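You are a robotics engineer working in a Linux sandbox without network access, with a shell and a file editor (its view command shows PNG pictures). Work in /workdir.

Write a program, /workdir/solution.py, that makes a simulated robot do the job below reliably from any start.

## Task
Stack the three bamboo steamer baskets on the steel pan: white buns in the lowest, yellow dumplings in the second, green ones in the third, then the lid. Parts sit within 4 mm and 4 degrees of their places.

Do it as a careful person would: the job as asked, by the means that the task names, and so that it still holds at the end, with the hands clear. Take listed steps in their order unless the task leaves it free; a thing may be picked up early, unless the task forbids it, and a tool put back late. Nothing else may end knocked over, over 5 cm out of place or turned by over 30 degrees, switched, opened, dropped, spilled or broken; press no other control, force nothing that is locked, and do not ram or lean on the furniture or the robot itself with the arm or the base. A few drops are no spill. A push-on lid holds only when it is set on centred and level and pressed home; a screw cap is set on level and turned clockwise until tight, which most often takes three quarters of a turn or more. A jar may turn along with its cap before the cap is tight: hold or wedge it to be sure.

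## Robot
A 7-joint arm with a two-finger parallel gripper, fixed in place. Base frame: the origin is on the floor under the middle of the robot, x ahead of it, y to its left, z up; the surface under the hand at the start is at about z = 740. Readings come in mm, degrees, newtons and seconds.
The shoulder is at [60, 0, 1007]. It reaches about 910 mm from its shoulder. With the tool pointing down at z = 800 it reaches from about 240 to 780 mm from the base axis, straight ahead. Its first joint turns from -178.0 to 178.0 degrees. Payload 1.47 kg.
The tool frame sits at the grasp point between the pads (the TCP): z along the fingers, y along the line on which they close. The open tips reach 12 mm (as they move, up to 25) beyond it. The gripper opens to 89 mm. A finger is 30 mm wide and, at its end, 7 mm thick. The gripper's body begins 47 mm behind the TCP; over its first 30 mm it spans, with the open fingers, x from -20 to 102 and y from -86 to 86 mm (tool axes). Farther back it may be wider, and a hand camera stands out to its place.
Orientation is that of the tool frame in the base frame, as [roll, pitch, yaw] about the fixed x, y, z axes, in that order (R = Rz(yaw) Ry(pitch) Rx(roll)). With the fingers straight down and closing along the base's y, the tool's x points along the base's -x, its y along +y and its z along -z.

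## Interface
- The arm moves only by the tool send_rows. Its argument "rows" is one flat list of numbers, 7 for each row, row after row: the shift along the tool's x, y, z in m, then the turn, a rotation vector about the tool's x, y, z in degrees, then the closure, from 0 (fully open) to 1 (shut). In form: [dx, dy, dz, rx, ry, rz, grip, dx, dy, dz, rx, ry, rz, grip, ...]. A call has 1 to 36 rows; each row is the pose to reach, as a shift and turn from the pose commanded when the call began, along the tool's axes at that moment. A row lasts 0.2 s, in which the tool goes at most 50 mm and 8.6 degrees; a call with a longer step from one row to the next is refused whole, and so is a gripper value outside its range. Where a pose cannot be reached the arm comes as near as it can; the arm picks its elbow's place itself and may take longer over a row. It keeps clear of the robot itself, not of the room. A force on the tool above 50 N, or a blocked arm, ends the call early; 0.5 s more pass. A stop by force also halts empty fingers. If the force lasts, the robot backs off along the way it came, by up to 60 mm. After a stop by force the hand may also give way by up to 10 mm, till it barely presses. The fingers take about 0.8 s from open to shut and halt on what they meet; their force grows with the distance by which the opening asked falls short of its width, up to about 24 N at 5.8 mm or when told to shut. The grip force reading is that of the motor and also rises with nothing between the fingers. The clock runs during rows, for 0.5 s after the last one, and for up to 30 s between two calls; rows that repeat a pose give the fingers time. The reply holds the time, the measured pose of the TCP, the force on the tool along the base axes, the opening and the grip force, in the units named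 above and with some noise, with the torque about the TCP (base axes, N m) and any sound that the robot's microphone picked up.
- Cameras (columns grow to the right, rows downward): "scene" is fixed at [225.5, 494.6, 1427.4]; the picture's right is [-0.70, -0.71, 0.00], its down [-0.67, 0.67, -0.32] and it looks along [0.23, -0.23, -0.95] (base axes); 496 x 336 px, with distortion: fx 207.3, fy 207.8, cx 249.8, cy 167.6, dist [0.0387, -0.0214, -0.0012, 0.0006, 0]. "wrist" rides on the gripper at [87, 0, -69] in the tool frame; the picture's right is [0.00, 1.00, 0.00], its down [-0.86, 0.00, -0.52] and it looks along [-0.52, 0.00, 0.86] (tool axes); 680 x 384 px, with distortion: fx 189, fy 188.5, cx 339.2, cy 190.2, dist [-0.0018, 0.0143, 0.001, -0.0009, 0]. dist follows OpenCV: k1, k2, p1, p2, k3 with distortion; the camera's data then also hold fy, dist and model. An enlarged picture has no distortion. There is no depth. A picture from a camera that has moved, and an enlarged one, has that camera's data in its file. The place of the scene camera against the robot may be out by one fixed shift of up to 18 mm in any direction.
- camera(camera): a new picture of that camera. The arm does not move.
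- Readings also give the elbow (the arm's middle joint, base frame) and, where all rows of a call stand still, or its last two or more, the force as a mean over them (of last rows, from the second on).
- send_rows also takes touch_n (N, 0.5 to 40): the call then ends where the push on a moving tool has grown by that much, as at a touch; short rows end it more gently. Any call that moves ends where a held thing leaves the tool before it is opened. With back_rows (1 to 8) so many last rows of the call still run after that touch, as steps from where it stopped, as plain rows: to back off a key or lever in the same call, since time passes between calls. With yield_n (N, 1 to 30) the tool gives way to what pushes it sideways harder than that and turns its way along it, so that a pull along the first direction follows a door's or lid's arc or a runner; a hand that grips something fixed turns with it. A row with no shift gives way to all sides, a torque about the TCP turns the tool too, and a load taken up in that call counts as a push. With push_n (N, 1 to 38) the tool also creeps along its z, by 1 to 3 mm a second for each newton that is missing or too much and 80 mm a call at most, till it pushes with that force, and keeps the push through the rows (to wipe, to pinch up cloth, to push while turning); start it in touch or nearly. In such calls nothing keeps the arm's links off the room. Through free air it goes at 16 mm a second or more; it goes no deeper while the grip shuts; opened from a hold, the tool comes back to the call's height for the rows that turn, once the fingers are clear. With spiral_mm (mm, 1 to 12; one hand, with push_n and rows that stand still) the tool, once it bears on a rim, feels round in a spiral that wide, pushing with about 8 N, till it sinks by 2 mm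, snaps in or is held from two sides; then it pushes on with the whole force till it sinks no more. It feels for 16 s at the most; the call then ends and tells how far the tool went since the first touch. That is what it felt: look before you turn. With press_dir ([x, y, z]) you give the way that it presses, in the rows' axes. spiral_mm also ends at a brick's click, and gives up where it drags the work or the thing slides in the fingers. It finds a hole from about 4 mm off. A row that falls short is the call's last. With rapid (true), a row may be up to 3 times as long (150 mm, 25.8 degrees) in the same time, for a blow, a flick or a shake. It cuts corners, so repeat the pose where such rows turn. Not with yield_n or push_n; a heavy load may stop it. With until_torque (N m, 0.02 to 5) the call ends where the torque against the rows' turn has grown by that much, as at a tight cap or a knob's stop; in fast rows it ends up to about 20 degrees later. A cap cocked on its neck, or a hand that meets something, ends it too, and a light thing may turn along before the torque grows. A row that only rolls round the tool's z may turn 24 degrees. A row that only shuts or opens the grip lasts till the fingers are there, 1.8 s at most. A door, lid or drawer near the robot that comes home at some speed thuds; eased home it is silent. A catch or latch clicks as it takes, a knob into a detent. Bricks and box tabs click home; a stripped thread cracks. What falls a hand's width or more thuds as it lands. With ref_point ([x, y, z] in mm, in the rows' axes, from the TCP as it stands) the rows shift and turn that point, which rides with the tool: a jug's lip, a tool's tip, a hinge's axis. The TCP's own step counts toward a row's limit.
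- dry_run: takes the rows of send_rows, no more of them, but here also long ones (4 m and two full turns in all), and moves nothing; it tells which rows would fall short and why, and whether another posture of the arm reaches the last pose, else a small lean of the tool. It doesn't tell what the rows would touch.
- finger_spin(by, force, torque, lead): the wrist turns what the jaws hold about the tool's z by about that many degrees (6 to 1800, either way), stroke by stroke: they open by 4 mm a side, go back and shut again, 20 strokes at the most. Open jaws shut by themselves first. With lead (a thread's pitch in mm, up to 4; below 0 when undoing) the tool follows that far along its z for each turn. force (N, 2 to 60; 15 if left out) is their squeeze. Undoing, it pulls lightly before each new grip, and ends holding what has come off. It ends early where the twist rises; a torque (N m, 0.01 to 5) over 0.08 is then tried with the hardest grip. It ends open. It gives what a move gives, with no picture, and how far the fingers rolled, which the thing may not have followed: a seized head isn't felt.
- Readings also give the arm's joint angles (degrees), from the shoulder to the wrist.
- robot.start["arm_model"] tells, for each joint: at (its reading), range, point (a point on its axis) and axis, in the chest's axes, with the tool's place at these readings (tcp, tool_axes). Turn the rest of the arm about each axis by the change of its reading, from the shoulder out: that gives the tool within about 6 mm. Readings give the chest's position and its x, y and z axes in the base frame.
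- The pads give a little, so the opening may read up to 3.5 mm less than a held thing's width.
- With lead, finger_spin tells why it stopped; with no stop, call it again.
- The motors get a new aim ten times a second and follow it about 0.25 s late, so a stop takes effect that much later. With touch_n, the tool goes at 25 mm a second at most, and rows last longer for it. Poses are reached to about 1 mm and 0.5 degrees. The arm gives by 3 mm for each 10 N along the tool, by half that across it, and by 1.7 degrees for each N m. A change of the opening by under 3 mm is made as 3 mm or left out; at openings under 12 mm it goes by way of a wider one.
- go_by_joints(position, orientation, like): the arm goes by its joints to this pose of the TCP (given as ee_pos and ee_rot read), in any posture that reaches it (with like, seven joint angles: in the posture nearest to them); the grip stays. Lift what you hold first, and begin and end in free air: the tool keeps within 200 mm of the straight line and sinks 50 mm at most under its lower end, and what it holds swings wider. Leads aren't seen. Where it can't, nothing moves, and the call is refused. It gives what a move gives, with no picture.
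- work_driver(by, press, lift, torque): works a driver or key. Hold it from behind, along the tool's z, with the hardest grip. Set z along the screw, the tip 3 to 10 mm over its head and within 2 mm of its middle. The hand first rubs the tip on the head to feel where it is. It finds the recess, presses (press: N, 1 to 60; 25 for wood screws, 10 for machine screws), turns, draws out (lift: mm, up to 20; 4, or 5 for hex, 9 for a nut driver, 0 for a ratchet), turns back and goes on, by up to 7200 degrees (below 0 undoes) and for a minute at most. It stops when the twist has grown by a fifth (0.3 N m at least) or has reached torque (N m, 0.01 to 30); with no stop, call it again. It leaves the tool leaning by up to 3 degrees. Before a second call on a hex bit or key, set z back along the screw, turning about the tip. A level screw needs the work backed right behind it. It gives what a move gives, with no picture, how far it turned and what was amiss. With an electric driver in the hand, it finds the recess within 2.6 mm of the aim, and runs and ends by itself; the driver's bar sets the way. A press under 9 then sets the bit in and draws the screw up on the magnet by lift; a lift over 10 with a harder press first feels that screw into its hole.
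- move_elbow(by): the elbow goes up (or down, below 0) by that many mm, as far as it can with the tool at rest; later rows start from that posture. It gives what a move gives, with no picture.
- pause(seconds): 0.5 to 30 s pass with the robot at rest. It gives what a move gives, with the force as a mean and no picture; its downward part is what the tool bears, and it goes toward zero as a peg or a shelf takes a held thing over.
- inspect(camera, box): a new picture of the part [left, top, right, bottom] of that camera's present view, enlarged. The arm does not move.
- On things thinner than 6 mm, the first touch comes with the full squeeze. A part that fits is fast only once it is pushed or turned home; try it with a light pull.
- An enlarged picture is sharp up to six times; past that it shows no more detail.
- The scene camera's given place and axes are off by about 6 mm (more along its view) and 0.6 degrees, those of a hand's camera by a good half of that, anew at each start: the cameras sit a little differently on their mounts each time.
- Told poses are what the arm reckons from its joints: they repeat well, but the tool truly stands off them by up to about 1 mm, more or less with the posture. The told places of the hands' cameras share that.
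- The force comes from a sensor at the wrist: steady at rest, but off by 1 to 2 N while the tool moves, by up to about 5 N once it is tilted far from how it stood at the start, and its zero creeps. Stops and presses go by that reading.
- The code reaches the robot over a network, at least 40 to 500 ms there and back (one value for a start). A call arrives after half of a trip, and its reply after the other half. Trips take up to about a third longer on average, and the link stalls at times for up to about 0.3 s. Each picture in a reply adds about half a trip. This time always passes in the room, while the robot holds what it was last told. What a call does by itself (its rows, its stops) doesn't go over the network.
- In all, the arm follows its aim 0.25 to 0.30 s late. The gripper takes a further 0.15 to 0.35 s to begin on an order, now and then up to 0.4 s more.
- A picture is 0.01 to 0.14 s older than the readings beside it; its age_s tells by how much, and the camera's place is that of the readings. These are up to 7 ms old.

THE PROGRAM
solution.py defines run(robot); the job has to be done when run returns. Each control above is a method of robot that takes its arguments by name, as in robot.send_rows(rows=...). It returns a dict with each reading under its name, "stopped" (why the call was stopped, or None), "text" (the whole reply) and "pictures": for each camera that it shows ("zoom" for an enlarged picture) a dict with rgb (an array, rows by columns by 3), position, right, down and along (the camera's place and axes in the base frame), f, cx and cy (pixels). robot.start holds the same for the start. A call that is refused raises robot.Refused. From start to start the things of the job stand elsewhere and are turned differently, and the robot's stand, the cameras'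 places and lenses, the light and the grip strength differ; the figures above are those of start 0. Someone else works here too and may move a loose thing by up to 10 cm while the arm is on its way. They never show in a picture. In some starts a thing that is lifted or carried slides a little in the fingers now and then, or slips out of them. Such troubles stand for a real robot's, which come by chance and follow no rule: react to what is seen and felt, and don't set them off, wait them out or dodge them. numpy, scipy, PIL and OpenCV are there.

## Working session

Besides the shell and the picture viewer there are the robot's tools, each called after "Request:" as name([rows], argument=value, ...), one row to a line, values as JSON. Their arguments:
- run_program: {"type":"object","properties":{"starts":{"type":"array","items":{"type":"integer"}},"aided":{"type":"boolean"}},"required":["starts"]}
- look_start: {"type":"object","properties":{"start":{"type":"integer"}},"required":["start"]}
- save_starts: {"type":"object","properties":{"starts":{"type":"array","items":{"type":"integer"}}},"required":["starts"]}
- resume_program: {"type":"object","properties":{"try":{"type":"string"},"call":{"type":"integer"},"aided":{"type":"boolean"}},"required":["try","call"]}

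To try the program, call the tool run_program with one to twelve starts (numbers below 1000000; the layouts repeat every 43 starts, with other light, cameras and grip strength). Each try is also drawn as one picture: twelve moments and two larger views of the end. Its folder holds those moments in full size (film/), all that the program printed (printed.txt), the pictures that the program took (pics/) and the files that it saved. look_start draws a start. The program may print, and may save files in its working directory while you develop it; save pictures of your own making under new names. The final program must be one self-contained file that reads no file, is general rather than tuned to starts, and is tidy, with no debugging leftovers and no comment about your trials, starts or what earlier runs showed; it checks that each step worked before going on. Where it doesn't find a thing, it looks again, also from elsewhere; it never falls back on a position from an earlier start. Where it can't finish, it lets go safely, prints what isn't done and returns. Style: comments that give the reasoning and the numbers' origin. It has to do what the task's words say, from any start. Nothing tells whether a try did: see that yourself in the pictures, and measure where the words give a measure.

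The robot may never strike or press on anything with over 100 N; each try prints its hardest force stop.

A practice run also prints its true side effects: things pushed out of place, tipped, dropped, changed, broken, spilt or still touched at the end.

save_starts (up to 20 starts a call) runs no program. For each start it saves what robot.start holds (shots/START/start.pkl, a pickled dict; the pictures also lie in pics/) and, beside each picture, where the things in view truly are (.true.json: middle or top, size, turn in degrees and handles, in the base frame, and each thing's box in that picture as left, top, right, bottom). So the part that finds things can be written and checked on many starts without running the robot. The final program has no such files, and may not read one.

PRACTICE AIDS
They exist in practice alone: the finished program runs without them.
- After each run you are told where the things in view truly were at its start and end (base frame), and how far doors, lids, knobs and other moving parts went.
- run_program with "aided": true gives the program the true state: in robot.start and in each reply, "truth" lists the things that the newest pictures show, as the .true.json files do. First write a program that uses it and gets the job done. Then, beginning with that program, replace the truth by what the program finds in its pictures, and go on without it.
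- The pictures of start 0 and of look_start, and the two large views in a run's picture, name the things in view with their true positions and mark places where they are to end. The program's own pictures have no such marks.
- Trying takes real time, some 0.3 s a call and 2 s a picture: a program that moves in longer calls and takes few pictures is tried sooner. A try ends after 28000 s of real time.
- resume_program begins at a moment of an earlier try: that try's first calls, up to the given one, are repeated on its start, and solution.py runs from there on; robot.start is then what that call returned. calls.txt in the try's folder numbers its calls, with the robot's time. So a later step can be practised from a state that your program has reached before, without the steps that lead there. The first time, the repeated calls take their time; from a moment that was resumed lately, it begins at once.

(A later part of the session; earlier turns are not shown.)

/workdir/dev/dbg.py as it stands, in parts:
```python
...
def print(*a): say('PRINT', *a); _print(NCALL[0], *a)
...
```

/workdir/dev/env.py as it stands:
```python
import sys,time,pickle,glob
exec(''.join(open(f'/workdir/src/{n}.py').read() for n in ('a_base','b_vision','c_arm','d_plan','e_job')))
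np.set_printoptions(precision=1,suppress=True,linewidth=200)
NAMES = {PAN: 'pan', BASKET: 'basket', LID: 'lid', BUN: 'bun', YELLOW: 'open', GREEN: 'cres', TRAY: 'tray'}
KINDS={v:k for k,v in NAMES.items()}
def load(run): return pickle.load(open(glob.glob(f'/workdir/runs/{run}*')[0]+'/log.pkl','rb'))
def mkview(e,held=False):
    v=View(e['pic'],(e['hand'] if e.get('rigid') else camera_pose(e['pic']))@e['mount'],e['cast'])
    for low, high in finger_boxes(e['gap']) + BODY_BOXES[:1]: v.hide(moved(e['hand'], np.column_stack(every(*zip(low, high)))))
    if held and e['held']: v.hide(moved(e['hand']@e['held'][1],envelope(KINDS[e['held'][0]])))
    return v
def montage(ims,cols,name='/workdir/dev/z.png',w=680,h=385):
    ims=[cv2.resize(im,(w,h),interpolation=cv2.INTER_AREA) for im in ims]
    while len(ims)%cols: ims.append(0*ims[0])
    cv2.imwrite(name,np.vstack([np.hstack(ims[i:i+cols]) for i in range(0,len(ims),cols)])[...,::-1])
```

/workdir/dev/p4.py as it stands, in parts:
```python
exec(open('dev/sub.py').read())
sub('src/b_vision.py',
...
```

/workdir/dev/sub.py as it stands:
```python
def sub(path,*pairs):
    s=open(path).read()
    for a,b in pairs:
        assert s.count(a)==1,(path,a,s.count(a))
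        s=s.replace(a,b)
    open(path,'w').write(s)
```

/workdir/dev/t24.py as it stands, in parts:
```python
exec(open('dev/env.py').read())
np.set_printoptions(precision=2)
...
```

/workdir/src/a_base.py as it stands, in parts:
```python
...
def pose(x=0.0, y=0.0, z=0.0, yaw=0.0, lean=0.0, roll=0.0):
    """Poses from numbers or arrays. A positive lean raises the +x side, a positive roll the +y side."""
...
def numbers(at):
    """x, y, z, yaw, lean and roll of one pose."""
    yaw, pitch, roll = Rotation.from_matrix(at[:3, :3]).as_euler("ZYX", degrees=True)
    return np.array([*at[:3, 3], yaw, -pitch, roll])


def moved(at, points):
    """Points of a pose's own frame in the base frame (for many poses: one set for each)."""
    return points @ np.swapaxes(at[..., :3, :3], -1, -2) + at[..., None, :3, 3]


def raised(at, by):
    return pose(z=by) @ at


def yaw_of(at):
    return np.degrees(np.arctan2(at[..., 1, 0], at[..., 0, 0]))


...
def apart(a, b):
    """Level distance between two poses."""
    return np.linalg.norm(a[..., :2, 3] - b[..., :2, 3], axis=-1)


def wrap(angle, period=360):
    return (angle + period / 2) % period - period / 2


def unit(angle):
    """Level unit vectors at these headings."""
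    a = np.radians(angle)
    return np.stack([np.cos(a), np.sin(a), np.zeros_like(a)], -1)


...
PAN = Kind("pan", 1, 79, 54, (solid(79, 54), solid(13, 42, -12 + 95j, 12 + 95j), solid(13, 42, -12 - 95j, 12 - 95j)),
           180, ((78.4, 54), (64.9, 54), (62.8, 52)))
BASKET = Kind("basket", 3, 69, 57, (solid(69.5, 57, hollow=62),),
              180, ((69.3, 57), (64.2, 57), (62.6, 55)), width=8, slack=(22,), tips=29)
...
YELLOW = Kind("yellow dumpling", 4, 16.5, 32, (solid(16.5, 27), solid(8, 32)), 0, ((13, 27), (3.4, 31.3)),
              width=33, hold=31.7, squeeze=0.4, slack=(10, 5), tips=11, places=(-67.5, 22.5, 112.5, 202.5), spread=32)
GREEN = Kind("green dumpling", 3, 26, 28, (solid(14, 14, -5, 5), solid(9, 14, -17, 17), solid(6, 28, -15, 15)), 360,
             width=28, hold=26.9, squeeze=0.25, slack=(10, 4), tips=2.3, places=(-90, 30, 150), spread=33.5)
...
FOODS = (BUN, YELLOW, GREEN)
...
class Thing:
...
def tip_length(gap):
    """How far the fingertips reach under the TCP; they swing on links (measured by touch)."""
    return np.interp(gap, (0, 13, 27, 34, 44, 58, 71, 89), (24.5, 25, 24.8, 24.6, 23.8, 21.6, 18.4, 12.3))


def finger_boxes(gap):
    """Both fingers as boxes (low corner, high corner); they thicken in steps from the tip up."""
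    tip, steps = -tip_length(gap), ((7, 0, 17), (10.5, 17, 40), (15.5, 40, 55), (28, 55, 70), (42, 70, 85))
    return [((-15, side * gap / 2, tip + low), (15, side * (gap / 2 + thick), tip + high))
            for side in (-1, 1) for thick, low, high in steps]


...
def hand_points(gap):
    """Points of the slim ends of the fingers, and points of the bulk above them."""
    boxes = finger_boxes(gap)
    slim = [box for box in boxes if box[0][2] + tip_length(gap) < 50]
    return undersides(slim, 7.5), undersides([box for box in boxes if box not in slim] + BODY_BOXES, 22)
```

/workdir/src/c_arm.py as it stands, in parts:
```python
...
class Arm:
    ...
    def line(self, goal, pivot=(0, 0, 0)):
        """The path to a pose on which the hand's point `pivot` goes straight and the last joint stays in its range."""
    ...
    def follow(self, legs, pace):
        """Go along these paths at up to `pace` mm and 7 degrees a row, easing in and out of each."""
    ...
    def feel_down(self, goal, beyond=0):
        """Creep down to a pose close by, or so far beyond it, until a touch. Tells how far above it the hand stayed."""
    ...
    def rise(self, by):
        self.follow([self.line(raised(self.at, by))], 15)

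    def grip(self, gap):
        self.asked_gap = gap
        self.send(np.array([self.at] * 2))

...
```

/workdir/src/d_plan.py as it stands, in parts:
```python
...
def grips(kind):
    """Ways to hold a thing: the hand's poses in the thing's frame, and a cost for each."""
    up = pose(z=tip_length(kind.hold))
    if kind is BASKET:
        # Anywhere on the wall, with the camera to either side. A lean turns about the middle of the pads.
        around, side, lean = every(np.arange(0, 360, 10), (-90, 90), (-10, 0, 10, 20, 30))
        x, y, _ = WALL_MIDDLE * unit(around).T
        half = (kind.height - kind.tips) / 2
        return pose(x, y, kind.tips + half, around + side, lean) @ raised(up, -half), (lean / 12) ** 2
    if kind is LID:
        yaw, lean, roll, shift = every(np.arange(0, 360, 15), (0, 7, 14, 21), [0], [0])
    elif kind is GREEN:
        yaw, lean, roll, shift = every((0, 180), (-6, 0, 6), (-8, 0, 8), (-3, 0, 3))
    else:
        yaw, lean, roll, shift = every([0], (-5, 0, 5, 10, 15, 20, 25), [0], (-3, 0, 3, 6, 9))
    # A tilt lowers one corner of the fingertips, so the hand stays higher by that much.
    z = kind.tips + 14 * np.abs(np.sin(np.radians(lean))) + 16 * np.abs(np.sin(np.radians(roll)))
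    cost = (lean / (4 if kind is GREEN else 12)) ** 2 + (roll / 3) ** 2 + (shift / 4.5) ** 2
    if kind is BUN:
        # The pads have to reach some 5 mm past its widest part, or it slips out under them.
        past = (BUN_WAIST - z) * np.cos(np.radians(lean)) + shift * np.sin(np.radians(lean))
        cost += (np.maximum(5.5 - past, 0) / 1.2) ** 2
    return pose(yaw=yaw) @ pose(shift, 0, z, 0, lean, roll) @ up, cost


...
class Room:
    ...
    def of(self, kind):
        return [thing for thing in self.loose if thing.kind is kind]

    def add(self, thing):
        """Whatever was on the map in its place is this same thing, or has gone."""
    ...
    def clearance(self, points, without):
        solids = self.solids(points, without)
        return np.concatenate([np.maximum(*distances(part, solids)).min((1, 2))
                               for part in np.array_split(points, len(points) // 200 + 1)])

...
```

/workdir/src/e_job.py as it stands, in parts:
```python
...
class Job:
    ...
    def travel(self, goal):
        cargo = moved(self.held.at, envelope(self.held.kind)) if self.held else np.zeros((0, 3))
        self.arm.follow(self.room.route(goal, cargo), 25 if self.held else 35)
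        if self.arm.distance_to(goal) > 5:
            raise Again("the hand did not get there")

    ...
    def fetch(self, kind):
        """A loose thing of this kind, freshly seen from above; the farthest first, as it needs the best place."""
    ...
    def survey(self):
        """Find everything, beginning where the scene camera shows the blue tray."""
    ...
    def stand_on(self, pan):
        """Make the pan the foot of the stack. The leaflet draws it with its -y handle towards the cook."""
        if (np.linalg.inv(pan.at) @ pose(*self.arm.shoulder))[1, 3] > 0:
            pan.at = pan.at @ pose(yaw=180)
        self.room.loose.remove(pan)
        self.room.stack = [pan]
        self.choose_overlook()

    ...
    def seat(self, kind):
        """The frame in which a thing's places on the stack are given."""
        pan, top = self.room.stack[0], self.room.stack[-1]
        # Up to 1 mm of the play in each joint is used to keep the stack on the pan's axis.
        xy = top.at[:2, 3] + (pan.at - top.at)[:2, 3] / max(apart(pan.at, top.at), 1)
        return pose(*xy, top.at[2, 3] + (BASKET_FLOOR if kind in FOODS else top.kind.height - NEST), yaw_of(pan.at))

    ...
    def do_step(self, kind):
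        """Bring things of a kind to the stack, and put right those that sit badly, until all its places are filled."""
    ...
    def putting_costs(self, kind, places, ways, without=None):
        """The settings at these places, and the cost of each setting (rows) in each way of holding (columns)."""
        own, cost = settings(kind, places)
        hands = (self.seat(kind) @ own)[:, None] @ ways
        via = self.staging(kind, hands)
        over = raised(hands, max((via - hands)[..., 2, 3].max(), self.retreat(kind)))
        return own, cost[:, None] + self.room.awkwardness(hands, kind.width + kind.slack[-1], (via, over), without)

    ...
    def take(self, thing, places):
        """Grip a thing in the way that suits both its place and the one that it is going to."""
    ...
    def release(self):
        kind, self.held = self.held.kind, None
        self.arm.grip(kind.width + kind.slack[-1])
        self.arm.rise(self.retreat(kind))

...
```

Request:
resume_program(try="044_start16", call=328, aided=true)

```text
start 16: the program ran to its end; ended at 654 s after 9 calls; force stops 0; side effects: ds mai1 is still touched; picture: runs/046_start16/film.png
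truly, at the start (base frame, mm): steel steamer pan middle [525.0, 489.0, 767.0], turned -7.0 degrees; bamboo basket middle [523.0, 224.0, 768.0], turned -37.0 degrees; pork bun middle [293.0, 750.0, 759.0], turned -42.0 degrees; pork bun middle [399.0, 685.0, 759.0], turned -30.0 degrees; pork bun middle [323.0, 680.0, 759.0], turned -18.0 degrees; bamboo basket middle [678.0, 363.0, 768.0], turned -32.0 degrees; open dumpling middle [251.0, 681.0, 760.0], turned -42.0 degrees; open dumpling middle [357.0, 616.0, 760.0], turned -30.0 degrees; open dumpling middle [215.0, 627.0, 760.0], turned -18.0 degrees; open dumpling middle [285.0, 617.0, 760.0], turned -6.0 degrees; bamboo basket middle [755.0, 172.0, 768.0], turned 115.0 degrees; crescent dumpling middle [311.0, 555.0, 758.0], turned -42.0 degrees; crescent dumpling middle [195.0, 558.0, 758.0], turned -30.0 degrees; crescent dumpling middle [266.0, 510.0, 758.0], turned -18.0 degrees; woven steamer lid middle [382.0, 365.0, 766.0], turned 137.0 degrees; blue dim sum tray middle [291.0, 628.0, 746.0], turned -32.0 degrees
truly, at the end (base frame, mm): steel steamer pan middle [525.0, 489.0, 767.0], turned -7.0 degrees; bamboo basket middle [523.0, 224.0, 768.0], turned -37.0 degrees; pork bun middle [555.0, 501.0, 812.0], turned -113.0 degrees; pork bun middle [521.0, 456.0, 812.0], turned 161.0 degrees; bamboo basket middle [525.0, 489.0, 814.0], turned -7.0 degrees; open dumpling middle [494.0, 481.0, 862.0], turned -102.0 degrees; open dumpling middle [511.0, 525.0, 862.0], turned 14.0 degrees; open dumpling middle [555.0, 498.0, 862.0], turned -33.0 degrees; open dumpling middle [533.0, 458.0, 862.0], turned 40.0 degrees; bamboo basket middle [524.0, 489.0, 863.0], turned 171.0 degrees; crescent dumpling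 middle [311.0, 555.0, 758.0], turned -42.0 degrees; crescent dumpling middle [195.0, 558.0, 758.0], turned -30.0 degrees; crescent dumpling middle [266.0, 510.0, 758.0], turned -18.0 degrees; woven steamer lid middle [382.0, 365.0, 766.0], turned 137.0 degrees; dim sum leaflet middle [744.0, 614.0, 873.0], turned -43.0 degrees; blue dim sum tray middle [291.0, 628.0, 746.0], turned -32.0 degrees
start [548.6 487.  885.7  59.9  19.9   0.1] 31.6 [([494.0, 481.0, 862.0], 0), ([516.0, 522.0, 862.0], 0), ([555.0, 497.0, 864.0], 5), ([533.0, 458.0, 862.0], 0)]
open [548.9 487.3 886.4  59.9  20.    0. ] 35.5 [([494.0, 481.0, 862.0], 0), ([514.0, 523.0, 862.0], 0), ([555.0, 498.0, 862.0], 0), ([533.0, 458.0, 862.0], 0)]
open [548.9 487.3 886.4  59.9  20.    0. ] 38.4 [([494.0, 481.0, 862.0], 0), ([513.0, 523.0, 862.0], 0), ([555.0, 498.0, 862.0], 0), ([533.0, 458.0, 862.0], 0)]
open [548.9 487.2 886.4  59.9  20.    0. ] 41.2 [([494.0, 481.0, 862.0], 0), ([512.0, 524.0, 862.0], 0), ([555.0, 498.0, 862.0], 0), ([533.0, 458.0, 862.0], 0)]
open [548.9 487.3 886.4  59.9  20.    0. ] 44.4 [([494.0, 481.0, 862.0], 0), ([511.0, 525.0, 862.0], 0), ([555.0, 498.0, 862.0], 0), ([533.0, 458.0, 862.0], 0)]
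```

```bash
cd /workdir && cat > dev/e21.py <<'EOF'
def run(robot):
    job=Job(robot); arm=job.arm
    np.set_printoptions(precision=1, suppress=True, linewidth=200)
    job.survey(); job.putting_costs=lambda k,p,w,t=None:(None,np.zeros((1,len(w))))
    for kind,spot in CONDS:
        thing=job.fetch(kind); job.tried=[]; job.take(thing,kind.places)
        goal=pose(*spot,740.8,yaw_of(arm.at@job.held.at))@np.linalg.inv(job.held.at)
        job.travel(raised(goal,60)); arm.feel_down(goal); job.release(); arm.rise(20)
        def truth():
            T=robot.camera(camera='wrist')['truth']; t=min([t for t in T if t['name'].split()[-1] in('bun','dumpling')],key=lambda t:np.linalg.norm(np.array(t['centre'][:2])-spot)); return np.array(t['centre'][:2]),t['tilt']
        arm.grip(38); yaw=30; Y=unit(yaw+90)
        for lean in (0,20):
          for i,h in enumerate(HS[kind]):
            side=1 if i%2 else -1
            c,_=truth(); c=np.r_[c,740]
            def hand(y,up=0): return pose(*(c-side*Y*y+(0,0,h+up)),yaw,lean)@pose(z=tip_length(38))
            y0=19+kind.radius+20
            arm.follow([arm.line(hand(y0,45)),],25); arm.follow([arm.line(hand(y0))],15); out=[]
            for y in (19+kind.radius+4,19+kind.radius+2.6,19+kind.radius+1.3):
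                arm.follow([arm.line(hand(y))],2); p,tilt=truth()
                out.append(side*(p-(arm.measured@pose(z=-24.3))[:2,3])@Y[:2]-arm.gap/2-kind.width/2)
            print(kind.name,'lean',lean,'tips',h,'side',side,np.array(out),'tilt',tilt)
            arm.follow([arm.line(hand(y0))],15); arm.follow([arm.line(hand(y0,45))],15)
CONDS=[(YELLOW,(380,130))]
HS={YELLOW:(7,7,11,11,15,15,19,19,23,23,27,27)}
EOF
cat src/a_base.py src/b_vision.py src/c_arm.py src/d_plan.py src/e_job.py dev/e21.py > solution.py
```

```text
(no output)
```

Request:
run_program(starts=[16], aided=true)

```text
start 16: the program ran to its end; ended at 529 s after 323 calls; force stops 0; side effects: ds mai0 on the floor; picture: runs/047_start16/film.png
truly, at the start (base frame, mm): steel steamer pan middle [525.0, 489.0, 767.0], turned -7.0 degrees; bamboo basket middle [523.0, 224.0, 768.0], turned -37.0 degrees; pork bun middle [293.0, 750.0, 759.0], turned -42.0 degrees; pork bun middle [399.0, 685.0, 759.0], turned -30.0 degrees; pork bun middle [323.0, 680.0, 759.0], turned -18.0 degrees; bamboo basket middle [678.0, 363.0, 768.0], turned -32.0 degrees; open dumpling middle [251.0, 681.0, 760.0], turned -42.0 degrees; open dumpling middle [357.0, 616.0, 760.0], turned -30.0 degrees; open dumpling middle [215.0, 627.0, 760.0], turned -18.0 degrees; open dumpling middle [285.0, 617.0, 760.0], turned -6.0 degrees; bamboo basket middle [755.0, 172.0, 768.0], turned 115.0 degrees; crescent dumpling middle [311.0, 555.0, 758.0], turned -42.0 degrees; crescent dumpling middle [195.0, 558.0, 758.0], turned -30.0 degrees; crescent dumpling middle [266.0, 510.0, 758.0], turned -18.0 degrees; woven steamer lid middle [382.0, 365.0, 766.0], turned 137.0 degrees; blue dim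 sum tray middle [291.0, 628.0, 746.0], turned -32.0 degrees
truly, at the end (base frame, mm): steel steamer pan middle [525.0, 489.0, 767.0], turned -7.0 degrees; bamboo basket middle [523.0, 224.0, 768.0], turned -37.0 degrees; pork bun middle [293.0, 750.0, 759.0], turned -42.0 degrees; pork bun middle [399.0, 685.0, 759.0], turned -30.0 degrees; pork bun middle [323.0, 680.0, 759.0], turned -18.0 degrees; bamboo basket middle [678.0, 363.0, 768.0], turned -32.0 degrees; open dumpling middle [380.0, 130.0, 16.0], turned -43.0 degrees; open dumpling middle [357.0, 616.0, 760.0], turned -30.0 degrees; open dumpling middle [215.0, 627.0, 760.0], turned -18.0 degrees; open dumpling middle [285.0, 617.0, 760.0], turned -6.0 degrees; bamboo basket middle [755.0, 172.0, 768.0], turned 115.0 degrees; crescent dumpling middle [311.0, 555.0, 758.0], turned -42.0 degrees; crescent dumpling middle [195.0, 558.0, 758.0], turned -30.0 degrees; crescent dumpling middle [266.0, 510.0, 758.0], turned -18.0 degrees; woven steamer lid middle [382.0, 365.0, 766.0], turned 137.0 degrees
yellow dumpling lean 0 tips 7 side -1 [4.1 2.  1.4] tilt 0
yellow dumpling lean 0 tips 7 side 1 [3.5 2.8 1.3] tilt 0
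yellow dumpling lean 0 tips 11 side -1 [4.5 2.4 1.4] tilt 0
yellow dumpling lean 0 tips 11 side 1 [3.6 2.7 1.5] tilt 0
yellow dumpling lean 0 tips 15 side -1 [3.4 3.3 1. ] tilt 0
yellow dumpling lean 0 tips 15 side 1 [3.8 2.5 1.8] tilt 0
yellow dumpling lean 0 tips 19 side -1 [4.3 2.1 2.3] tilt 0
yellow dumpling lean 0 tips 19 side 1 [4.  2.5 1.1] tilt 0
yellow dumpling lean 0 tips 23 side -1 [3.7 2.4 1.4] tilt 0
yellow dumpling lean 0 tips 23 side 1 [3.9 3.2 0.5] tilt 0
yellow dumpling lean 0 tips 27 side -1 [3.6 2.6 1.2] tilt 0
yellow dumpling lean 0 tips 27 side 1 [4.1 3.2 0.8] tilt 0
yellow dumpling lean 20 tips 7 side -1 [4.  2.6 1.4] tilt 0
yellow dumpling lean 20 tips 7 side 1 [3.9 2.3 1.5] tilt 0
yellow dumpling lean 20 tips 11 side -1 [4.3 2.6 1.2] tilt 0
yellow dumpling lean 20 tips 11 side 1 [3.8 2.3 1.5] tilt 0
yellow dumpling lean 20 tips 15 side -1 [4.5 2.6 1.7] tilt 0
yellow dumpling lean 20 tips 15 side 1 [4.8 3.6 0.9] tilt 0
yellow dumpling lean 20 tips 19 side -1 [3.9 3.2 1.1] tilt 0
yellow dumpling lean 20 tips 19 side 1 [4.2 2.8 1. ] tilt 0
yellow dumpling lean 20 tips 23 side -1 [4.5 3.2 0.9] tilt 0
yellow dumpling lean 20 tips 23 side 1 [4.2 2.6 1. ] tilt 0
yellow dumpling lean 20 tips 27 side -1 [4.  2.9 1.5] tilt 0
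yellow dumpling lean 20 tips 27 side 1 [4.  3.1 1.3] tilt 0
```

```bash
cd /workdir && python3 - <<'EOF'
exec(open('dev/sub.py').read())
sub('dev/e21.py',("job.survey(); job.putting","job.survey(); job.do_step(BASKET); job.putting"),("(380,130)","(630,330)"),("yaw=30;","yaw=40;"))
EOF
cat src/a_base.py src/b_vision.py src/c_arm.py src/d_plan.py src/e_job.py dev/e21.py > solution.py
```

```text
(no output)
```

Request:
run_program(starts=[16], aided=true)

```text
start 16: the program ran to its end; ended at 580 s after 348 calls; force stops 0; side effects: none; picture: runs/048_start16/film.png
truly, at the start (base frame, mm): steel steamer pan middle [525.0, 489.0, 767.0], turned -7.0 degrees; bamboo basket middle [523.0, 224.0, 768.0], turned -37.0 degrees; pork bun middle [293.0, 750.0, 759.0], turned -42.0 degrees; pork bun middle [399.0, 685.0, 759.0], turned -30.0 degrees; pork bun middle [323.0, 680.0, 759.0], turned -18.0 degrees; bamboo basket middle [678.0, 363.0, 768.0], turned -32.0 degrees; open dumpling middle [251.0, 681.0, 760.0], turned -42.0 degrees; open dumpling middle [357.0, 616.0, 760.0], turned -30.0 degrees; open dumpling middle [215.0, 627.0, 760.0], turned -18.0 degrees; open dumpling middle [285.0, 617.0, 760.0], turned -6.0 degrees; bamboo basket middle [755.0, 172.0, 768.0], turned 115.0 degrees; crescent dumpling middle [311.0, 555.0, 758.0], turned -42.0 degrees; crescent dumpling middle [195.0, 558.0, 758.0], turned -30.0 degrees; crescent dumpling middle [266.0, 510.0, 758.0], turned -18.0 degrees; woven steamer lid middle [382.0, 365.0, 766.0], turned 137.0 degrees; blue dim sum tray middle [291.0, 628.0, 746.0], turned -32.0 degrees
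truly, at the end (base frame, mm): steel steamer pan middle [525.0, 490.0, 767.0], turned -7.0 degrees; bamboo basket middle [523.0, 224.0, 768.0], turned -37.0 degrees; pork bun middle [293.0, 750.0, 759.0], turned -42.0 degrees; pork bun middle [399.0, 685.0, 759.0], turned -30.0 degrees; pork bun middle [323.0, 680.0, 759.0], turned -18.0 degrees; bamboo basket middle [524.0, 492.0, 814.0], turned -6.0 degrees; open dumpling middle [641.0, 337.0, 756.0], turned -35.0 degrees; open dumpling middle [357.0, 616.0, 760.0], turned -30.0 degrees; open dumpling middle [215.0, 627.0, 760.0], turned -18.0 degrees; open dumpling middle [285.0, 617.0, 760.0], turned -6.0 degrees; bamboo basket middle [755.0, 172.0, 768.0], turned 115.0 degrees; crescent dumpling middle [311.0, 555.0, 758.0], turned -42.0 degrees; crescent dumpling middle [195.0, 558.0, 758.0], turned -30.0 degrees; crescent dumpling middle [266.0, 510.0, 758.0], turned -18.0 degrees; woven steamer lid middle [382.0, 365.0, 766.0], turned 137.0 degrees; dim sum leaflet middle [744.0, 614.0, 873.0], turned -43.0 degrees
yellow dumpling lean 0 tips 7 side -1 [13.5 13.6 14.3] tilt 0
yellow dumpling lean 0 tips 7 side 1 [13.8 13.8 14.3] tilt 0
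yellow dumpling lean 0 tips 11 side -1 [13.4 13.3 13.8] tilt 0
yellow dumpling lean 0 tips 11 side 1 [13.4 13.7 14.8] tilt 0
yellow dumpling lean 0 tips 15 side -1 [14.2 13.7 14. ] tilt 0
yellow dumpling lean 0 tips 15 side 1 [13.  13.6 13.3] tilt 0
yellow dumpling lean 0 tips 19 side -1 [13.4 14.4 13.9] tilt 0
yellow dumpling lean 0 tips 19 side 1 [11.  11.  10.6] tilt 1
yellow dumpling lean 0 tips 23 side -1 [7.  7.5 6.8] tilt 0
yellow dumpling lean 0 tips 23 side 1 [7.3 7.9 7.2] tilt 0
yellow dumpling lean 0 tips 27 side -1 [5.7 4.6 4.3] tilt 0
yellow dumpling lean 0 tips 27 side 1 [4.9 5.6 5.9] tilt 0
yellow dumpling lean 20 tips 7 side -1 [13.4 14.  13.8] tilt 0
yellow dumpling lean 20 tips 7 side 1 [14.  13.4 13.2] tilt 0
yellow dumpling lean 20 tips 11 side -1 [13.5 14.  13.6] tilt 0
yellow dumpling lean 20 tips 11 side 1 [14.1 13.6 14. ] tilt 0
yellow dumpling lean 20 tips 15 side -1 [13.9 13.2 14.2] tilt 0
yellow dumpling lean 20 tips 15 side 1 [14.1 14.2 14.8] tilt 0
yellow dumpling lean 20 tips 19 side -1 [14.4 14.1 13.4] tilt 0
yellow dumpling lean 20 tips 19 side 1 [13.7 13.  13.5] tilt 0
yellow dumpling lean 20 tips 23 side -1 [7.7 6.8 7.1] tilt 0
yellow dumpling lean 20 tips 23 side 1 [6.8 7.8 8.5] tilt 0
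yellow dumpling lean 20 tips 27 side -1 [7.1 6.8 8.8] tilt 0
yellow dumpling lean 20 tips 27 side 1 [6.8 6.7 6.9] tilt 0
```

```bash
cd /workdir && cat > dev/e22.py <<'EOF'
def run(robot):
    job=Job(robot); arm=job.arm
    np.set_printoptions(precision=1, suppress=True, linewidth=200)
    job.survey(); job.do_step(BASKET); job.putting_costs=lambda k,p,w,t=None:(None,np.zeros((1,len(w))))
    kind=YELLOW; spot=(630,330)
    thing=job.fetch(kind); job.tried=[]; job.take(thing,kind.places)
    goal=pose(*spot,740.8,yaw_of(arm.at@job.held.at))@np.linalg.inv(job.held.at)
    job.travel(raised(goal,60)); arm.feel_down(goal); job.release(); arm.rise(20)
    def truth(name,near):
        T=robot.camera(camera='wrist')['truth']; t=min([t for t in T if name in t['name']],key=lambda t:np.linalg.norm(np.array(t['centre'][:2])-near)); return np.array(t['centre'][:2])
    def probe(name,near,R,h,xo,side,yaw,gap,y0,ys,up):
        c=np.r_[truth(name,near),740]; X,Y=unit(yaw),unit(yaw+90); tl=tip_length(gap)
        def hand(y,u=0): return pose(*(c-side*Y*(y+gap/2)-X*xo+(0,0,h+u+tl)),yaw)
        arm.follow([arm.line(hand(y0,up))],25); arm.follow([arm.line(hand(y0))],15); out=[]
        for y in ys:
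            arm.follow([arm.line(hand(y))],3); p=truth(name,near)-arm.measured[:2,3]
            out.append((p@X[:2],side*p@Y[:2]-arm.gap/2-R))
        arm.follow([arm.line(hand(y0))],15); arm.follow([arm.line(hand(y0,up))],15)
        return np.array(out).T
    arm.grip(38)
    for xo in (-27,-22,-17,-12,-6,6,12,17,22,27):
        for side in (-1,1):
            e=np.sqrt(max(16.5**2-max(abs(xo)-15,0)**2,0))
            o=probe('open',spot,0,7,xo,side,40,38,40,(e+5,e+3.7),45); print('yellow side',side,'x',o[0],'y',o[1])
    arm.rise(60); near=(523,224); job.travel(pose(*near,900,40))
    for gap,depths in ((38,(4,6,8,10,13,18,25,35,45,54)),(54,(6,10,25,45))):
        arm.grip(gap)
        for d in depths:
            res=[]
            for side in (-1,1): res.append(probe('basket',near,69.3,57-d,0,side,110,gap,69+28,(69+4,69+2.6),d+15)[1])
            print('basket gap',gap,'depth',d,*res)
EOF
cat src/a_base.py src/b_vision.py src/c_arm.py src/d_plan.py src/e_job.py dev/e22.py > solution.py
```

```text
(no output)
```

Request:
run_program(starts=[16], aided=true)

```text
start 16: the program ran to its end; ended at 899 s after 514 calls; force stops 0; side effects: none; picture: runs/049_start16/film.png
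truly, at the start (base frame, mm): steel steamer pan middle [525.0, 489.0, 767.0], turned -7.0 degrees; bamboo basket middle [523.0, 224.0, 768.0], turned -37.0 degrees; pork bun middle [293.0, 750.0, 759.0], turned -42.0 degrees; pork bun middle [399.0, 685.0, 759.0], turned -30.0 degrees; pork bun middle [323.0, 680.0, 759.0], turned -18.0 degrees; bamboo basket middle [678.0, 363.0, 768.0], turned -32.0 degrees; open dumpling middle [251.0, 681.0, 760.0], turned -42.0 degrees; open dumpling middle [357.0, 616.0, 760.0], turned -30.0 degrees; open dumpling middle [215.0, 627.0, 760.0], turned -18.0 degrees; open dumpling middle [285.0, 617.0, 760.0], turned -6.0 degrees; bamboo basket middle [755.0, 172.0, 768.0], turned 115.0 degrees; crescent dumpling middle [311.0, 555.0, 758.0], turned -42.0 degrees; crescent dumpling middle [195.0, 558.0, 758.0], turned -30.0 degrees; crescent dumpling middle [266.0, 510.0, 758.0], turned -18.0 degrees; woven steamer lid middle [382.0, 365.0, 766.0], turned 137.0 degrees; blue dim sum tray middle [291.0, 628.0, 746.0], turned -32.0 degrees
truly, at the end (base frame, mm): steel steamer pan middle [524.0, 491.0, 767.0], turned -7.0 degrees; bamboo basket middle [528.0, 225.0, 768.0], turned -43.0 degrees; pork bun middle [293.0, 750.0, 759.0], turned -42.0 degrees; pork bun middle [399.0, 685.0, 759.0], turned -30.0 degrees; pork bun middle [323.0, 680.0, 759.0], turned -18.0 degrees; bamboo basket middle [523.0, 492.0, 814.0], turned -7.0 degrees; open dumpling middle [632.0, 324.0, 756.0], turned -35.0 degrees; open dumpling middle [357.0, 616.0, 760.0], turned -30.0 degrees; open dumpling middle [215.0, 627.0, 760.0], turned -18.0 degrees; open dumpling middle [285.0, 617.0, 760.0], turned -6.0 degrees; bamboo basket middle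 [755.0, 172.0, 768.0], turned 115.0 degrees; crescent dumpling middle [311.0, 555.0, 758.0], turned -42.0 degrees; crescent dumpling middle [195.0, 558.0, 758.0], turned -30.0 degrees; crescent dumpling middle [266.0, 510.0, 758.0], turned -18.0 degrees; woven steamer lid middle [382.0, 365.0, 766.0], turned 137.0 degrees; dim sum leaflet middle [744.0, 614.0, 873.0], turned -43.0 degrees
yellow side -1 x [-25.7 -30.7] y [26.9 13. ]
yellow side 1 x [-28.5 -28. ] y [17.5 16.7]
yellow side -1 x [-22.6 -24. ] y [21.7 21.1]
yellow side 1 x [-24.  -23.9] y [21.5 21.5]
yellow side -1 x [-18.  -18.8] y [25.6 26.3]
yellow side 1 x [-19.5 -18.9] y [25.8 25.6]
yellow side -1 x [-13.6 -13.6] y [29.6 29. ]
yellow side 1 x [-12.8 -13.7] y [28.8 29.3]
yellow side -1 x [-6.3 -5.7] y [30.7 30.8]
yellow side 1 x [-6.1 -5.1] y [30.6 30.7]
yellow side -1 x [5.9 5.9] y [30.4 31.1]
yellow side 1 x [6.1 6.9] y [30.3 30.1]
yellow side -1 x [13.5 13.4] y [29.2 29.6]
yellow side 1 x [14.6 15.8] y [28.1 28.5]
yellow side -1 x [18.9 18.9] y [26.5 27. ]
yellow side 1 x [17.9 19.4] y [26.3 25.3]
yellow side -1 x [22.3 22.4] y [21.7 21.4]
yellow side 1 x [23.1 24. ] y [21.3 21.3]
yellow side -1 x [27.6 28.1] y [18.  16.9]
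yellow side 1 x [28.2 28.4] y [16.8 16.8]
basket gap 38 depth 4 [7.4 6.9] [8.3 6.8]
basket gap 38 depth 6 [7.2 7. ] [7.  6.9]
basket gap 38 depth 8 [7.6 8.3] [7.8 7.5]
basket gap 38 depth 10 [13.5 13.3] [13.3 13.4]
basket gap 38 depth 13 [13.7 13.8] [13.4 13.1]
basket gap 38 depth 18 [13.2 13. ] [12.9 12.6]
basket gap 38 depth 25 [13.3 13. ] [13.3 13.3]
basket gap 38 depth 35 [13.3 13.2] [12.7 12.6]
basket gap 38 depth 45 [16.4 16.2] [15.3 15.7]
basket gap 38 depth 54 [24.7 25.1] [23.6 23.6]
basket gap 54 depth 6 [6.4 6.2] [6.5 6.4]
basket gap 54 depth 10 [12.6 13.3] [13.1 12.9]
basket gap 54 depth 25 [13.2 13.5] [12.7 13.4]
basket gap 54 depth 45 [15.4 15.5] [15.  15.1]
```

```bash
cd /workdir && grep -E "basket|offset|down|cal" runs/044_start16/trace.txt | head -24 | cut -c1-200; grep -E "^[0-9]+ review" runs/044_start16/trace.txt | cut -c1-100 | head -8; sed -n 25,60p runs/049_start16/calls.txt | tr '\n' ';'
```

```text
7 scan [299.2 626.2 740. ] [('pan', 526, 489), ('basket', 679, 361), ('basket', 524, 222), ('tray', 291, 630), ('bun', 324, 682), ('bun', 400, 686), ('bun', 294, 753), ('open', 358, 618), ('open', 285
11 scan [560.  349.9 740. ] [('bun', 324, 682), ('bun', 400, 686), ('bun', 294, 753), ('open', 358, 618), ('open', 285, 619), ('open', 215, 629), ('open', 251, 684), ('cres', 265, 511), ('cres', 311, 
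14 scan [710.  249.9 740. ] [('bun', 324, 682), ('bun', 400, 686), ('bun', 294, 753), ('open', 358, 618), ('open', 285, 619), ('open', 215, 629), ('open', 251, 684), ('cres', 265, 511), ('cres', 311, 
17 scan [460.  499.9 740. ] [('bun', 324, 682), ('bun', 400, 686), ('bun', 294, 753), ('open', 358, 618), ('open', 285, 619), ('open', 215, 629), ('open', 251, 684), ('cres', 265, 511), ('cres', 311, 
20 scan [460.  199.9 740. ] [('bun', 324, 682), ('bun', 400, 686), ('bun', 294, 753), ('open', 358, 618), ('open', 285, 619), ('open', 215, 629), ('open', 251, 684), ('cres', 265, 511), ('cres', 311, 
23 scan [360.  349.9 740. ] [('bun', 324, 682), ('bun', 400, 686), ('bun', 294, 753), ('open', 358, 618), ('open', 285, 619), ('open', 215, 629), ('open', 251, 684), ('cres', 265, 511), ('cres', 311, 
25   down short 0.3 touch [0.2, -0.2, 0.7] [418.1 571.1 765.1  58.    0.1  -0.1] tw 0 st 598 xy 0.6
36 cal [4, 4, 4, 4, 4] miss 0.06 [-0.9, 1.14, 3.93, -0.13, -0.14, 0.07] cast [0.  0.2 5. ]
38 scan [574.3 322.7 740. ] [('bun', 324, 682), ('bun', 400, 686), ('bun', 294, 753), ('open', 358, 618), ('open', 285, 619), ('open', 215, 629), ('open', 251, 684), ('cres', 265, 511), ('cres', 311, 
42 review basket top err [-0.5  0.3  0. ] yaw -0.5 tilt 0.0/0
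44 fetch basket [677.9 363.  740.  -32.5] err [-0.1  0.   0.5] yaw -0.5 tilt 0.0/0
48   down short 0.3  [0.2, 0.1, 0.0] [663.6 299.  793.8 -12.4  -0.1   0.1] tw -39 st 599 xy 0.4
49 took basket [663.6 298.9 794.1 -12.4  -0.1   0.1] tw -39 st 599 gap 7.6 F 27.7
52   offset [-0.2 -0.3  0. ] raised [-0.3 -0.1 -0.4]
54   down short -0.9 touch [0.6, 0.0, 0.2] [539.7 425.4 839.7  12.4  -0.   -0. ] tw -29 st 571 xy 0.7
58 review basket top err [-0.5  0.3  0. ] yaw -0.5 tilt 0.0/0 
     miss basket 0.5 rad 0.0 tan -0.1 dz 0.1 turn 0.5 pan 0.0 err [-0.4  0.1  0.6] yaw -0.0 tilt 0.0/0
66   down short -0.8  [0.5, -0.3, 0.0] [294.2 744.2 773.  105.2  20.1  -0.1] tw 33 st 637 xy 0.5
75   offset [ 0.3 -0.5  0. ] raised [ 0.4 -0.6 -0.2]
77   down short 0.3  [0.3, -0.1, -0.5] [504.  504.7 827.5 142.5  19.8   0. ] tw 94 st 610 xy 0.3
87   down short 0.2  [0.4, -0.5, -0.2] [400.  680.4 774.  105.2  20.   -0. ] tw 42 st 626 xy 0.5
125   offset [ 0.2 -0.3  0. ] raised [ 0.  -0.3 -0.4]
127   down short 0.1  [0.3, -0.1, -0.3] [548.1 498.6 828.   22.1  24.7   0.2] tw -24 st 534 xy 0.4
137   down short 0.2  [0.7, -0.5, 0.2] [323.3 675.1 771.8  90.    5.    0.4] tw 21 st 630 xy 0.4
42 review basket top err [-0.5  0.3  0. ] yaw -0.5 tilt 0.0/0
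58 review basket top err [-0.5  0.3  0. ] yaw -0.5 tilt 0.0/0 
60 review bun top err [-0.3  0.3  0.5] yaw -0.0 tilt 0.0/0
81 review bun top err [0.1 0.5 0.5] yaw -0.0 tilt 0.0/0 
131 review bun top err [-0.4  0.2  0.5] yaw -0.0 tilt 0.0/0 
190 review bun top err [-0.2  0.1  0.5] yaw -0.0 tilt 0.0/0 
228 review bun top err [-0.3  0.3  0.5] yaw -0.0 tilt 0.0/0 
230 review basket top err [-0.4  0.1  0.5] yaw -0.0 tilt 0.0/0
25 37.1 s send_rows;26 43.9 s send_rows;27 46.3 s send_rows;28 51.8 s send_rows;29 52.1 s inspect;30 57.4 s send_rows;31 57.6 s inspect;32 62.9 s send_rows;33 63.1 s inspect;34 68.4 s send_rows;35 68.7 s inspect;36 72.1 s send_rows;37 72.4 s inspect;38 76.5 s send_rows;39 76.7 s camera;40 80.4 s send_rows;41 80.7 s inspect;42 84.2 s send_rows;43 84.5 s inspect;44 87.6 s send_rows;45 87.9 s inspect;46 91.0 s send_rows;47 91.2 s inspect;48 93.0 s send_rows;49 98.3 s send_rows;50 100.1 s send_rows;51 104.6 s send_rows;52 104.9 s camera;53 105.4 s inspect;54 107.8 s send_rows;55 111.7 s send_rows;56 113.7 s send_rows;57 115.8 s send_rows;58 119.4 s send_rows;59 119.7 s inspect;60 123.0 s send_rows;
```

```bash
cd /workdir && python3 - <<'EOF'
exec(open('dev/sub.py').read())
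sub('src/a_base.py',
 ('''    """Both fingers as boxes (low corner, high corner); they thicken in steps from the tip up."""
    tip, steps = -tip_length(gap), ((7, 0, 17), (10.5, 17, 40), (15.5, 40, 55), (28, 55, 70), (42, 70, 85))
    return [((-15, side * gap / 2, tip + low), (15, side * (gap / 2 + thick), tip + high))
            for side in (-1, 1) for thick, low, high in steps]
''','''    """Both fingers as boxes (low corner, high corner): the pad, the rib on its back, and the links that spread above."""
    # Half the width, the thickness, and from where to where over the tip (measured by touch).
    parts = ((15, 7, 0, 42), (7.5, 13.5, 8.5, 42), (15, 19, 42, 48), (15, 25, 48, 55), (15, 32, 55, 70), (15, 42, 70, 85))
    tip = -tip_length(gap)
    return [((-half, side * gap / 2, tip + low), (half, side * (gap / 2 + thick), tip + high))
            for side in (-1, 1) for half, thick, low, high in parts]
'''))
sub('src/d_plan.py',("[0], (-3, 0, 3, 6, 9))","[0], (-6, -3, 0, 3, 6, 9))"))
EOF
cat > dev/t25.py <<'EOF'
# plan all first placements offline for the layouts seen, and tell the least clearance of the fingers
exec(open('dev/env.py').read())
import json,os
if len(sys.argv)>2: exec(sys.argv[2])
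class Stop(Exception): pass
def plan(n):
    S=pickle.load(open(f'shots/{n}/start.pkl','rb'))
    class R: start=S
    T=[]
    for f in glob.glob(f'shots/{n}/pics/*scene*.true.json'): T=json.load(open(f))
    if isinstance(T,dict): T=T.get('things',T)
    j=Job(R); room=j.room
    for t in T:
        k=[KINDS[n] for n in KINDS if n in t['name']]
        if k: k=k[0]; room.add(Thing(k,pose(*t['centre'][:2],744 if k in FOODS else 740,t['yaw']*bool(k.period))))
    if not room.of(PAN): return
    j.stand_on(room.of(PAN)[0]); out=''
    for kind in FOODS:
        room.stack.append(Thing(BASKET,j.seat(BASKET))); room.on_top=[]; free=list(kind.places); out+='\n   '+NAMES[kind]
        while free and room.of(kind):
            thing=max(room.of(kind),key=lambda t:apart(t.at,pose(*j.arm.shoulder))); j.tried=[]
            def tr(g): raise Stop()
            j.travel=tr
            try: j.take(thing,free)
            except Stop: pass
            hand=j.tried[-1]; held=np.linalg.inv(hand)@thing.at
            c0=room.clearance(moved(hand[None],hand_points(j.arm.asked_gap)[0]),thing)[0]; room.loose.remove(thing)
            own,cost=j.putting_costs(kind,free,np.linalg.inv(held)[None]); o=own[cost.argmin()]; place=j.seat(kind)@o; h=place@np.linalg.inv(held)
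            c=room.clearance(moved(h[None],hand_points(kind.width+kind.slack[-1])[0]),None)[0]
            p=min(free,key=lambda p:np.linalg.norm(o[:3,3]-kind.spread*unit(p))); free.remove(p)
            sh=-(held[:3,:3].T@(held[:3,3]+(0,0,tip_length(kind.hold))))[0] if kind is GREEN else ((hand@pose(z=-tip_length(kind.hold))-thing.at)[:3,3]@unit(yaw_of(hand)))
            out+=' | c%.0f/%.1f l%.0f/%.0f r%.0f/%.0f s%.0f a%.0f $%.0f'%(c0,c,numbers(hand)[4],numbers(h)[4],numbers(hand)[5],numbers(h)[5],sh,wrap(yaw_of(h)-yaw_of(j.seat(kind))-p),cost.min())
            room.on_top.append(Thing(kind,j.seat(kind)@pose(*kind.spread*unit(p),p+90*(kind is GREEN))))
    return '%d pan %.0f'%(n,apart(room.stack[0].at,pose(*j.arm.shoulder)))+out
from multiprocessing import Pool
with Pool(8) as P:
    for s in P.map(plan,eval(sys.argv[1])): print(s)
EOF
nproc; ls shots/1 shots/1/pics; time python3 dev/t25.py "[1,12,14,16,19,23]"
```

```text
2
shots/1:
pics
start.pkl

shots/1/pics:
000_scene.json
000_scene.png
000_scene.true.json
000_wrist.json
000_wrist.png
000_wrist.true.json
1 pan 678
   bun | c4/6.0 l15/15 r0/0 s0 a0 $1 | c5/4.8 l-5/-5 r0/-0 s6 a-180 $1 | c17/2.6 l-5/-5 r-0/0 s0 a-180 $5
   open | c7/7.4 l10/10 r-0/0 s0 a180 $0 | c6/4.8 l10/10 r-0/0 s0 a-165 $0 | c6/4.8 l-5/-5 r0/0 s0 a165 $2 | c26/4.4 l-5/-5 r0/0 s-3 a-180 $4
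   cres | c6/3.4 l-0/-0 r-8/-18 s0 a90 $4 | c15/1.0 l6/12 r0/10 s-3 a-91 $10 | c2/1.0 l6/12 r0/-10 s3 a91 $10
12 pan 626
   bun | c4/4.8 l-5/-5 r0/-0 s6 a-180 $1 | c4/4.8 l-5/-5 r0/0 s6 a180 $1 | c15/1.7 l-5/-10 r-0/1 s0 a165 $7
   open | c9/6.5 l15/15 r0/0 s0 a180 $0 | c7/5.2 l15/15 r0/0 s0 a15 $0 | c6/4.8 l-5/-5 r0/0 s0 a165 $1 | c22/4.4 l-5/-5 r-0/0 s-3 a180 $2
   cres | c6/3.4 l-0/-0 r-8/-18 s-0 a90 $4 | c16/0.9 l-0/-0 r0/-10 s-0 a90 $12 | c3/3.3 l6/6 r8/18 s0 a-91 $6
14 pan 675
   bun | c11/6.0 l15/15 r0/0 s0 a0 $1 | c27/2.6 l-5/-5 r0/-0 s0 a-180 $3 | c17/2.0 l-5/-9 r-0/-4 s0 a165 $6
   open | c21/7.4 l10/10 r0/0 s0 a-180 $0 | c20/4.7 l-0/-0 r0/0 s0 a-165 $1 | c20/5.0 l-5/-5 r0/0 s3 a165 $1 | c22/4.4 l-5/-5 r-0/0 s-3 a180 $3
   cres | c17/3.4 l-0/-0 r8/18 s-0 a-90 $4 | c747/1.0 l6/12 r0/-10 s3 a91 $10 | c747/1.0 l6/12 r0/10 s-3 a-91 $10
16 pan 675
   bun | c3/3.9 l20/20 r0/0 s3 a-0 $2 | c5/3.9 l20/20 r0/0 s3 a-0 $3 | c15/2.6 l5/5 r-0/0 s0 a-0 $3
   open | c7/7.4 l10/10 r0/0 s0 a-180 $0 | c7/4.7 l-0/-0 r0/0 s0 a-165 $1 | c19/4.9 l10/10 r0/0 s0 a-15 $0 | c10/5.6 l25/25 r0/0 s3 a0 $0
   cres | c17/3.4 l-0/-0 r-8/-18 s-0 a90 $4 | c4/1.0 l6/12 r0/-10 s3 a91 $10 | c3/3.3 l6/6 r8/18 s0 a-91 $4
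19 pan 575
   bun | c4/2.6 l-5/-5 r0/-0 s-0 a180 $3 | c4/4.8 l-5/-5 r0/-0 s6 a-180 $1 | c15/2.0 l-5/-7 r0/-4 s0 a165 $7
   open | c5/8.2 l-0/-0 r0/0 s0 a180 $0 | c6/4.7 l-0/-0 r0/0 s0 a-165 $1 | c17/4.8 l-5/-5 r0/0 s0 a165 $1 | c6/4.4 l-5/-5 r-0/0 s-3 a-180 $2
   cres | c17/3.4 l-0/-0 r-8/-18 s-0 a90 $4 | c5/3.4 l0/-0 r-8/-18 s0 a90 $4 | c4/3.0 l-0/-0 r8/18 s3 a-90 $6
23 pan 526
   bun | c4/4.8 l-5/-5 r0/0 s6 a180 $1 | c5/4.8 l-5/-5 r0/-0 s6 a-180 $1 | c15/1.4 l-5/-5 r0/0 s0 a165 $7
   open | c7/7.4 l10/10 r0/0 s0 a-180 $0 | c9/4.7 l-0/-0 r0/0 s0 a-165 $1 | c18/4.8 l-5/-5 r0/0 s0 a165 $1 | c8/5.6 l25/25 r-0/0 s3 a0 $2
   cres | c17/3.4 l-0/-0 r-8/-18 s-0 a90 $4 | c5/3.4 l-0/-0 r-8/-18 s-0 a90 $4 | c3/3.3 l6/6 r8/18 s-0 a-91 $6
real	0m8.988s
user	0m14.571s
sys	0m2.499s
```

```bash
cd /workdir && cat > dev/e23.py <<'EOF'
def run(robot):
    job=Job(robot); arm=job.arm
    np.set_printoptions(precision=1, suppress=True, linewidth=200)
    job.survey(); near=(523,224); D=[]
    job.travel(pose(*near,900,25))
    def truth():
        T=robot.camera(camera='wrist')['truth']; t=min([t for t in T if 'basket' in t['name']],key=lambda t:np.linalg.norm(np.array(t['centre'][:2])-near)); return np.array(t['centre'][:2])
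    for gap,depth,lean,roll,ang in CONDS:
        arm.grip(gap); res=[]
        for side in (-1,1):
            c=np.r_[truth(),740]; yaw=25; tl=tip_length(gap); U=side*unit(yaw+ang)
            def hand(r,u=0): return pose(*(c+U*r+(0,0,57-depth+u)),yaw,lean*side,roll*side)@pose(z=tl)
            def room(h,c):
                job.room.loose=[]; job.room.stack=[Thing(BASKET,pose(*c[:2],740))]
                return job.room.clearance(moved(h[None],np.vstack(hand_points(gap))),None)[0]
            r=next(r for r in np.arange(0,60,.5) if room(hand(r),c)<0)
            arm.follow([arm.line(hand(0,depth+10))],15); arm.follow([arm.line(hand(0))],15)
            for more in (6,7.4):
                arm.follow([arm.line(hand(r+more))],4); p=truth(); res.append((arm.measured@pose(z=-tl))[:2,3]@U[:2]-p@U[:2]); D.append((gap,arm.measured,p))
            arm.follow([arm.line(hand(4))],15); arm.follow([arm.line(hand(4,depth+10))],15)
        print('gap',gap,'depth',depth,'lean',lean,'roll',roll,'ang',ang,'model',r,'true',np.array(res))
    import pickle; pickle.dump(D,open('D.pkl','wb'))
CONDS=[(49,30,0,0,0),(49,40,0,0,0),(49,43,0,0,0),(49,41,-10,0,0),(49,41,10,0,0),(49,43,0,0,30),(38,35,0,0,0),(38,35,-10,0,0),(32,43,0,0,90),(32,42,0,10,90),(32,43,0,0,60)]
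EOF
cat src/a_base.py src/b_vision.py src/c_arm.py src/d_plan.py src/e_job.py dev/e23.py > solution.py
```

```text
(no output)
```

Request:
run_program(starts=[16], aided=true)

```text
start 16: the program ran to its end; ended at 420 s after 251 calls; force stops 0; side effects: none; picture: runs/050_start16/film.png
truly, at the start (base frame, mm): steel steamer pan middle [525.0, 489.0, 767.0], turned -7.0 degrees; bamboo basket middle [523.0, 224.0, 768.0], turned -37.0 degrees; pork bun middle [293.0, 750.0, 759.0], turned -42.0 degrees; pork bun middle [399.0, 685.0, 759.0], turned -30.0 degrees; pork bun middle [323.0, 680.0, 759.0], turned -18.0 degrees; bamboo basket middle [678.0, 363.0, 768.0], turned -32.0 degrees; open dumpling middle [251.0, 681.0, 760.0], turned -42.0 degrees; open dumpling middle [357.0, 616.0, 760.0], turned -30.0 degrees; open dumpling middle [215.0, 627.0, 760.0], turned -18.0 degrees; open dumpling middle [285.0, 617.0, 760.0], turned -6.0 degrees; bamboo basket middle [755.0, 172.0, 768.0], turned 115.0 degrees; crescent dumpling middle [311.0, 555.0, 758.0], turned -42.0 degrees; crescent dumpling middle [195.0, 558.0, 758.0], turned -30.0 degrees; crescent dumpling middle [266.0, 510.0, 758.0], turned -18.0 degrees; woven steamer lid middle [382.0, 365.0, 766.0], turned 137.0 degrees; blue dim sum tray middle [291.0, 628.0, 746.0], turned -32.0 degrees
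truly, at the end (base frame, mm): steel steamer pan middle [525.0, 489.0, 767.0], turned -7.0 degrees; bamboo basket middle [525.0, 224.0, 768.0], turned -37.0 degrees; pork bun middle [293.0, 750.0, 759.0], turned -42.0 degrees; pork bun middle [399.0, 685.0, 759.0], turned -30.0 degrees; pork bun middle [323.0, 680.0, 759.0], turned -18.0 degrees; bamboo basket middle [678.0, 363.0, 768.0], turned -32.0 degrees; open dumpling middle [251.0, 681.0, 760.0], turned -42.0 degrees; open dumpling middle [357.0, 616.0, 760.0], turned -30.0 degrees; open dumpling middle [215.0, 627.0, 760.0], turned -18.0 degrees; open dumpling middle [285.0, 617.0, 760.0], turned -6.0 degrees; bamboo basket middle [755.0, 172.0, 768.0], turned 115.0 degrees; crescent dumpling middle [311.0, 555.0, 758.0], turned -42.0 degrees; crescent dumpling middle [195.0, 558.0, 758.0], turned -30.0 degrees; crescent dumpling middle [266.0, 510.0, 758.0], turned -18.0 degrees; woven steamer lid middle [382.0, 365.0, 766.0], turned 137.0 degrees; dim sum leaflet middle [744.0, 614.0, 873.0], turned -43.0 degrees
gap 49 depth 30 lean 0 roll 0 ang 0 model 38.5 true [39.4 40.1 39.  39.4]
gap 49 depth 40 lean 0 roll 0 ang 0 model 38.5 true [39.6 39.4 39.7 39.1]
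gap 49 depth 43 lean 0 roll 0 ang 0 model 29.5 true [35.5 36.2 35.7 37. ]
gap 49 depth 41 lean -10 roll 0 ang 0 model 22.5 true [28.4 28.4 28.1 29.8]
gap 49 depth 41 lean 10 roll 0 ang 0 model 39.0 true [40.  40.3 40.6 40.5]
gap 49 depth 43 lean 0 roll 0 ang 30 model 19.5 true [26.  26.7 25.3 26.2]
gap 38 depth 35 lean 0 roll 0 ang 0 model 41.5 true [42.5 42.9 42.3 42. ]
gap 38 depth 35 lean -10 roll 0 ang 0 model 42.0 true [37.  37.  37.  36.6]
gap 32 depth 43 lean 0 roll 0 ang 90 model 25.5 true [31.  32.1 31.5 32. ]
gap 32 depth 42 lean 0 roll 10 ang 90 model 34.0 true [34.5 35.2 35.3 34.4]
gap 32 depth 43 lean 0 roll 0 ang 60 model 24.5 true [30.4 30.7 30.8 30.9]
```

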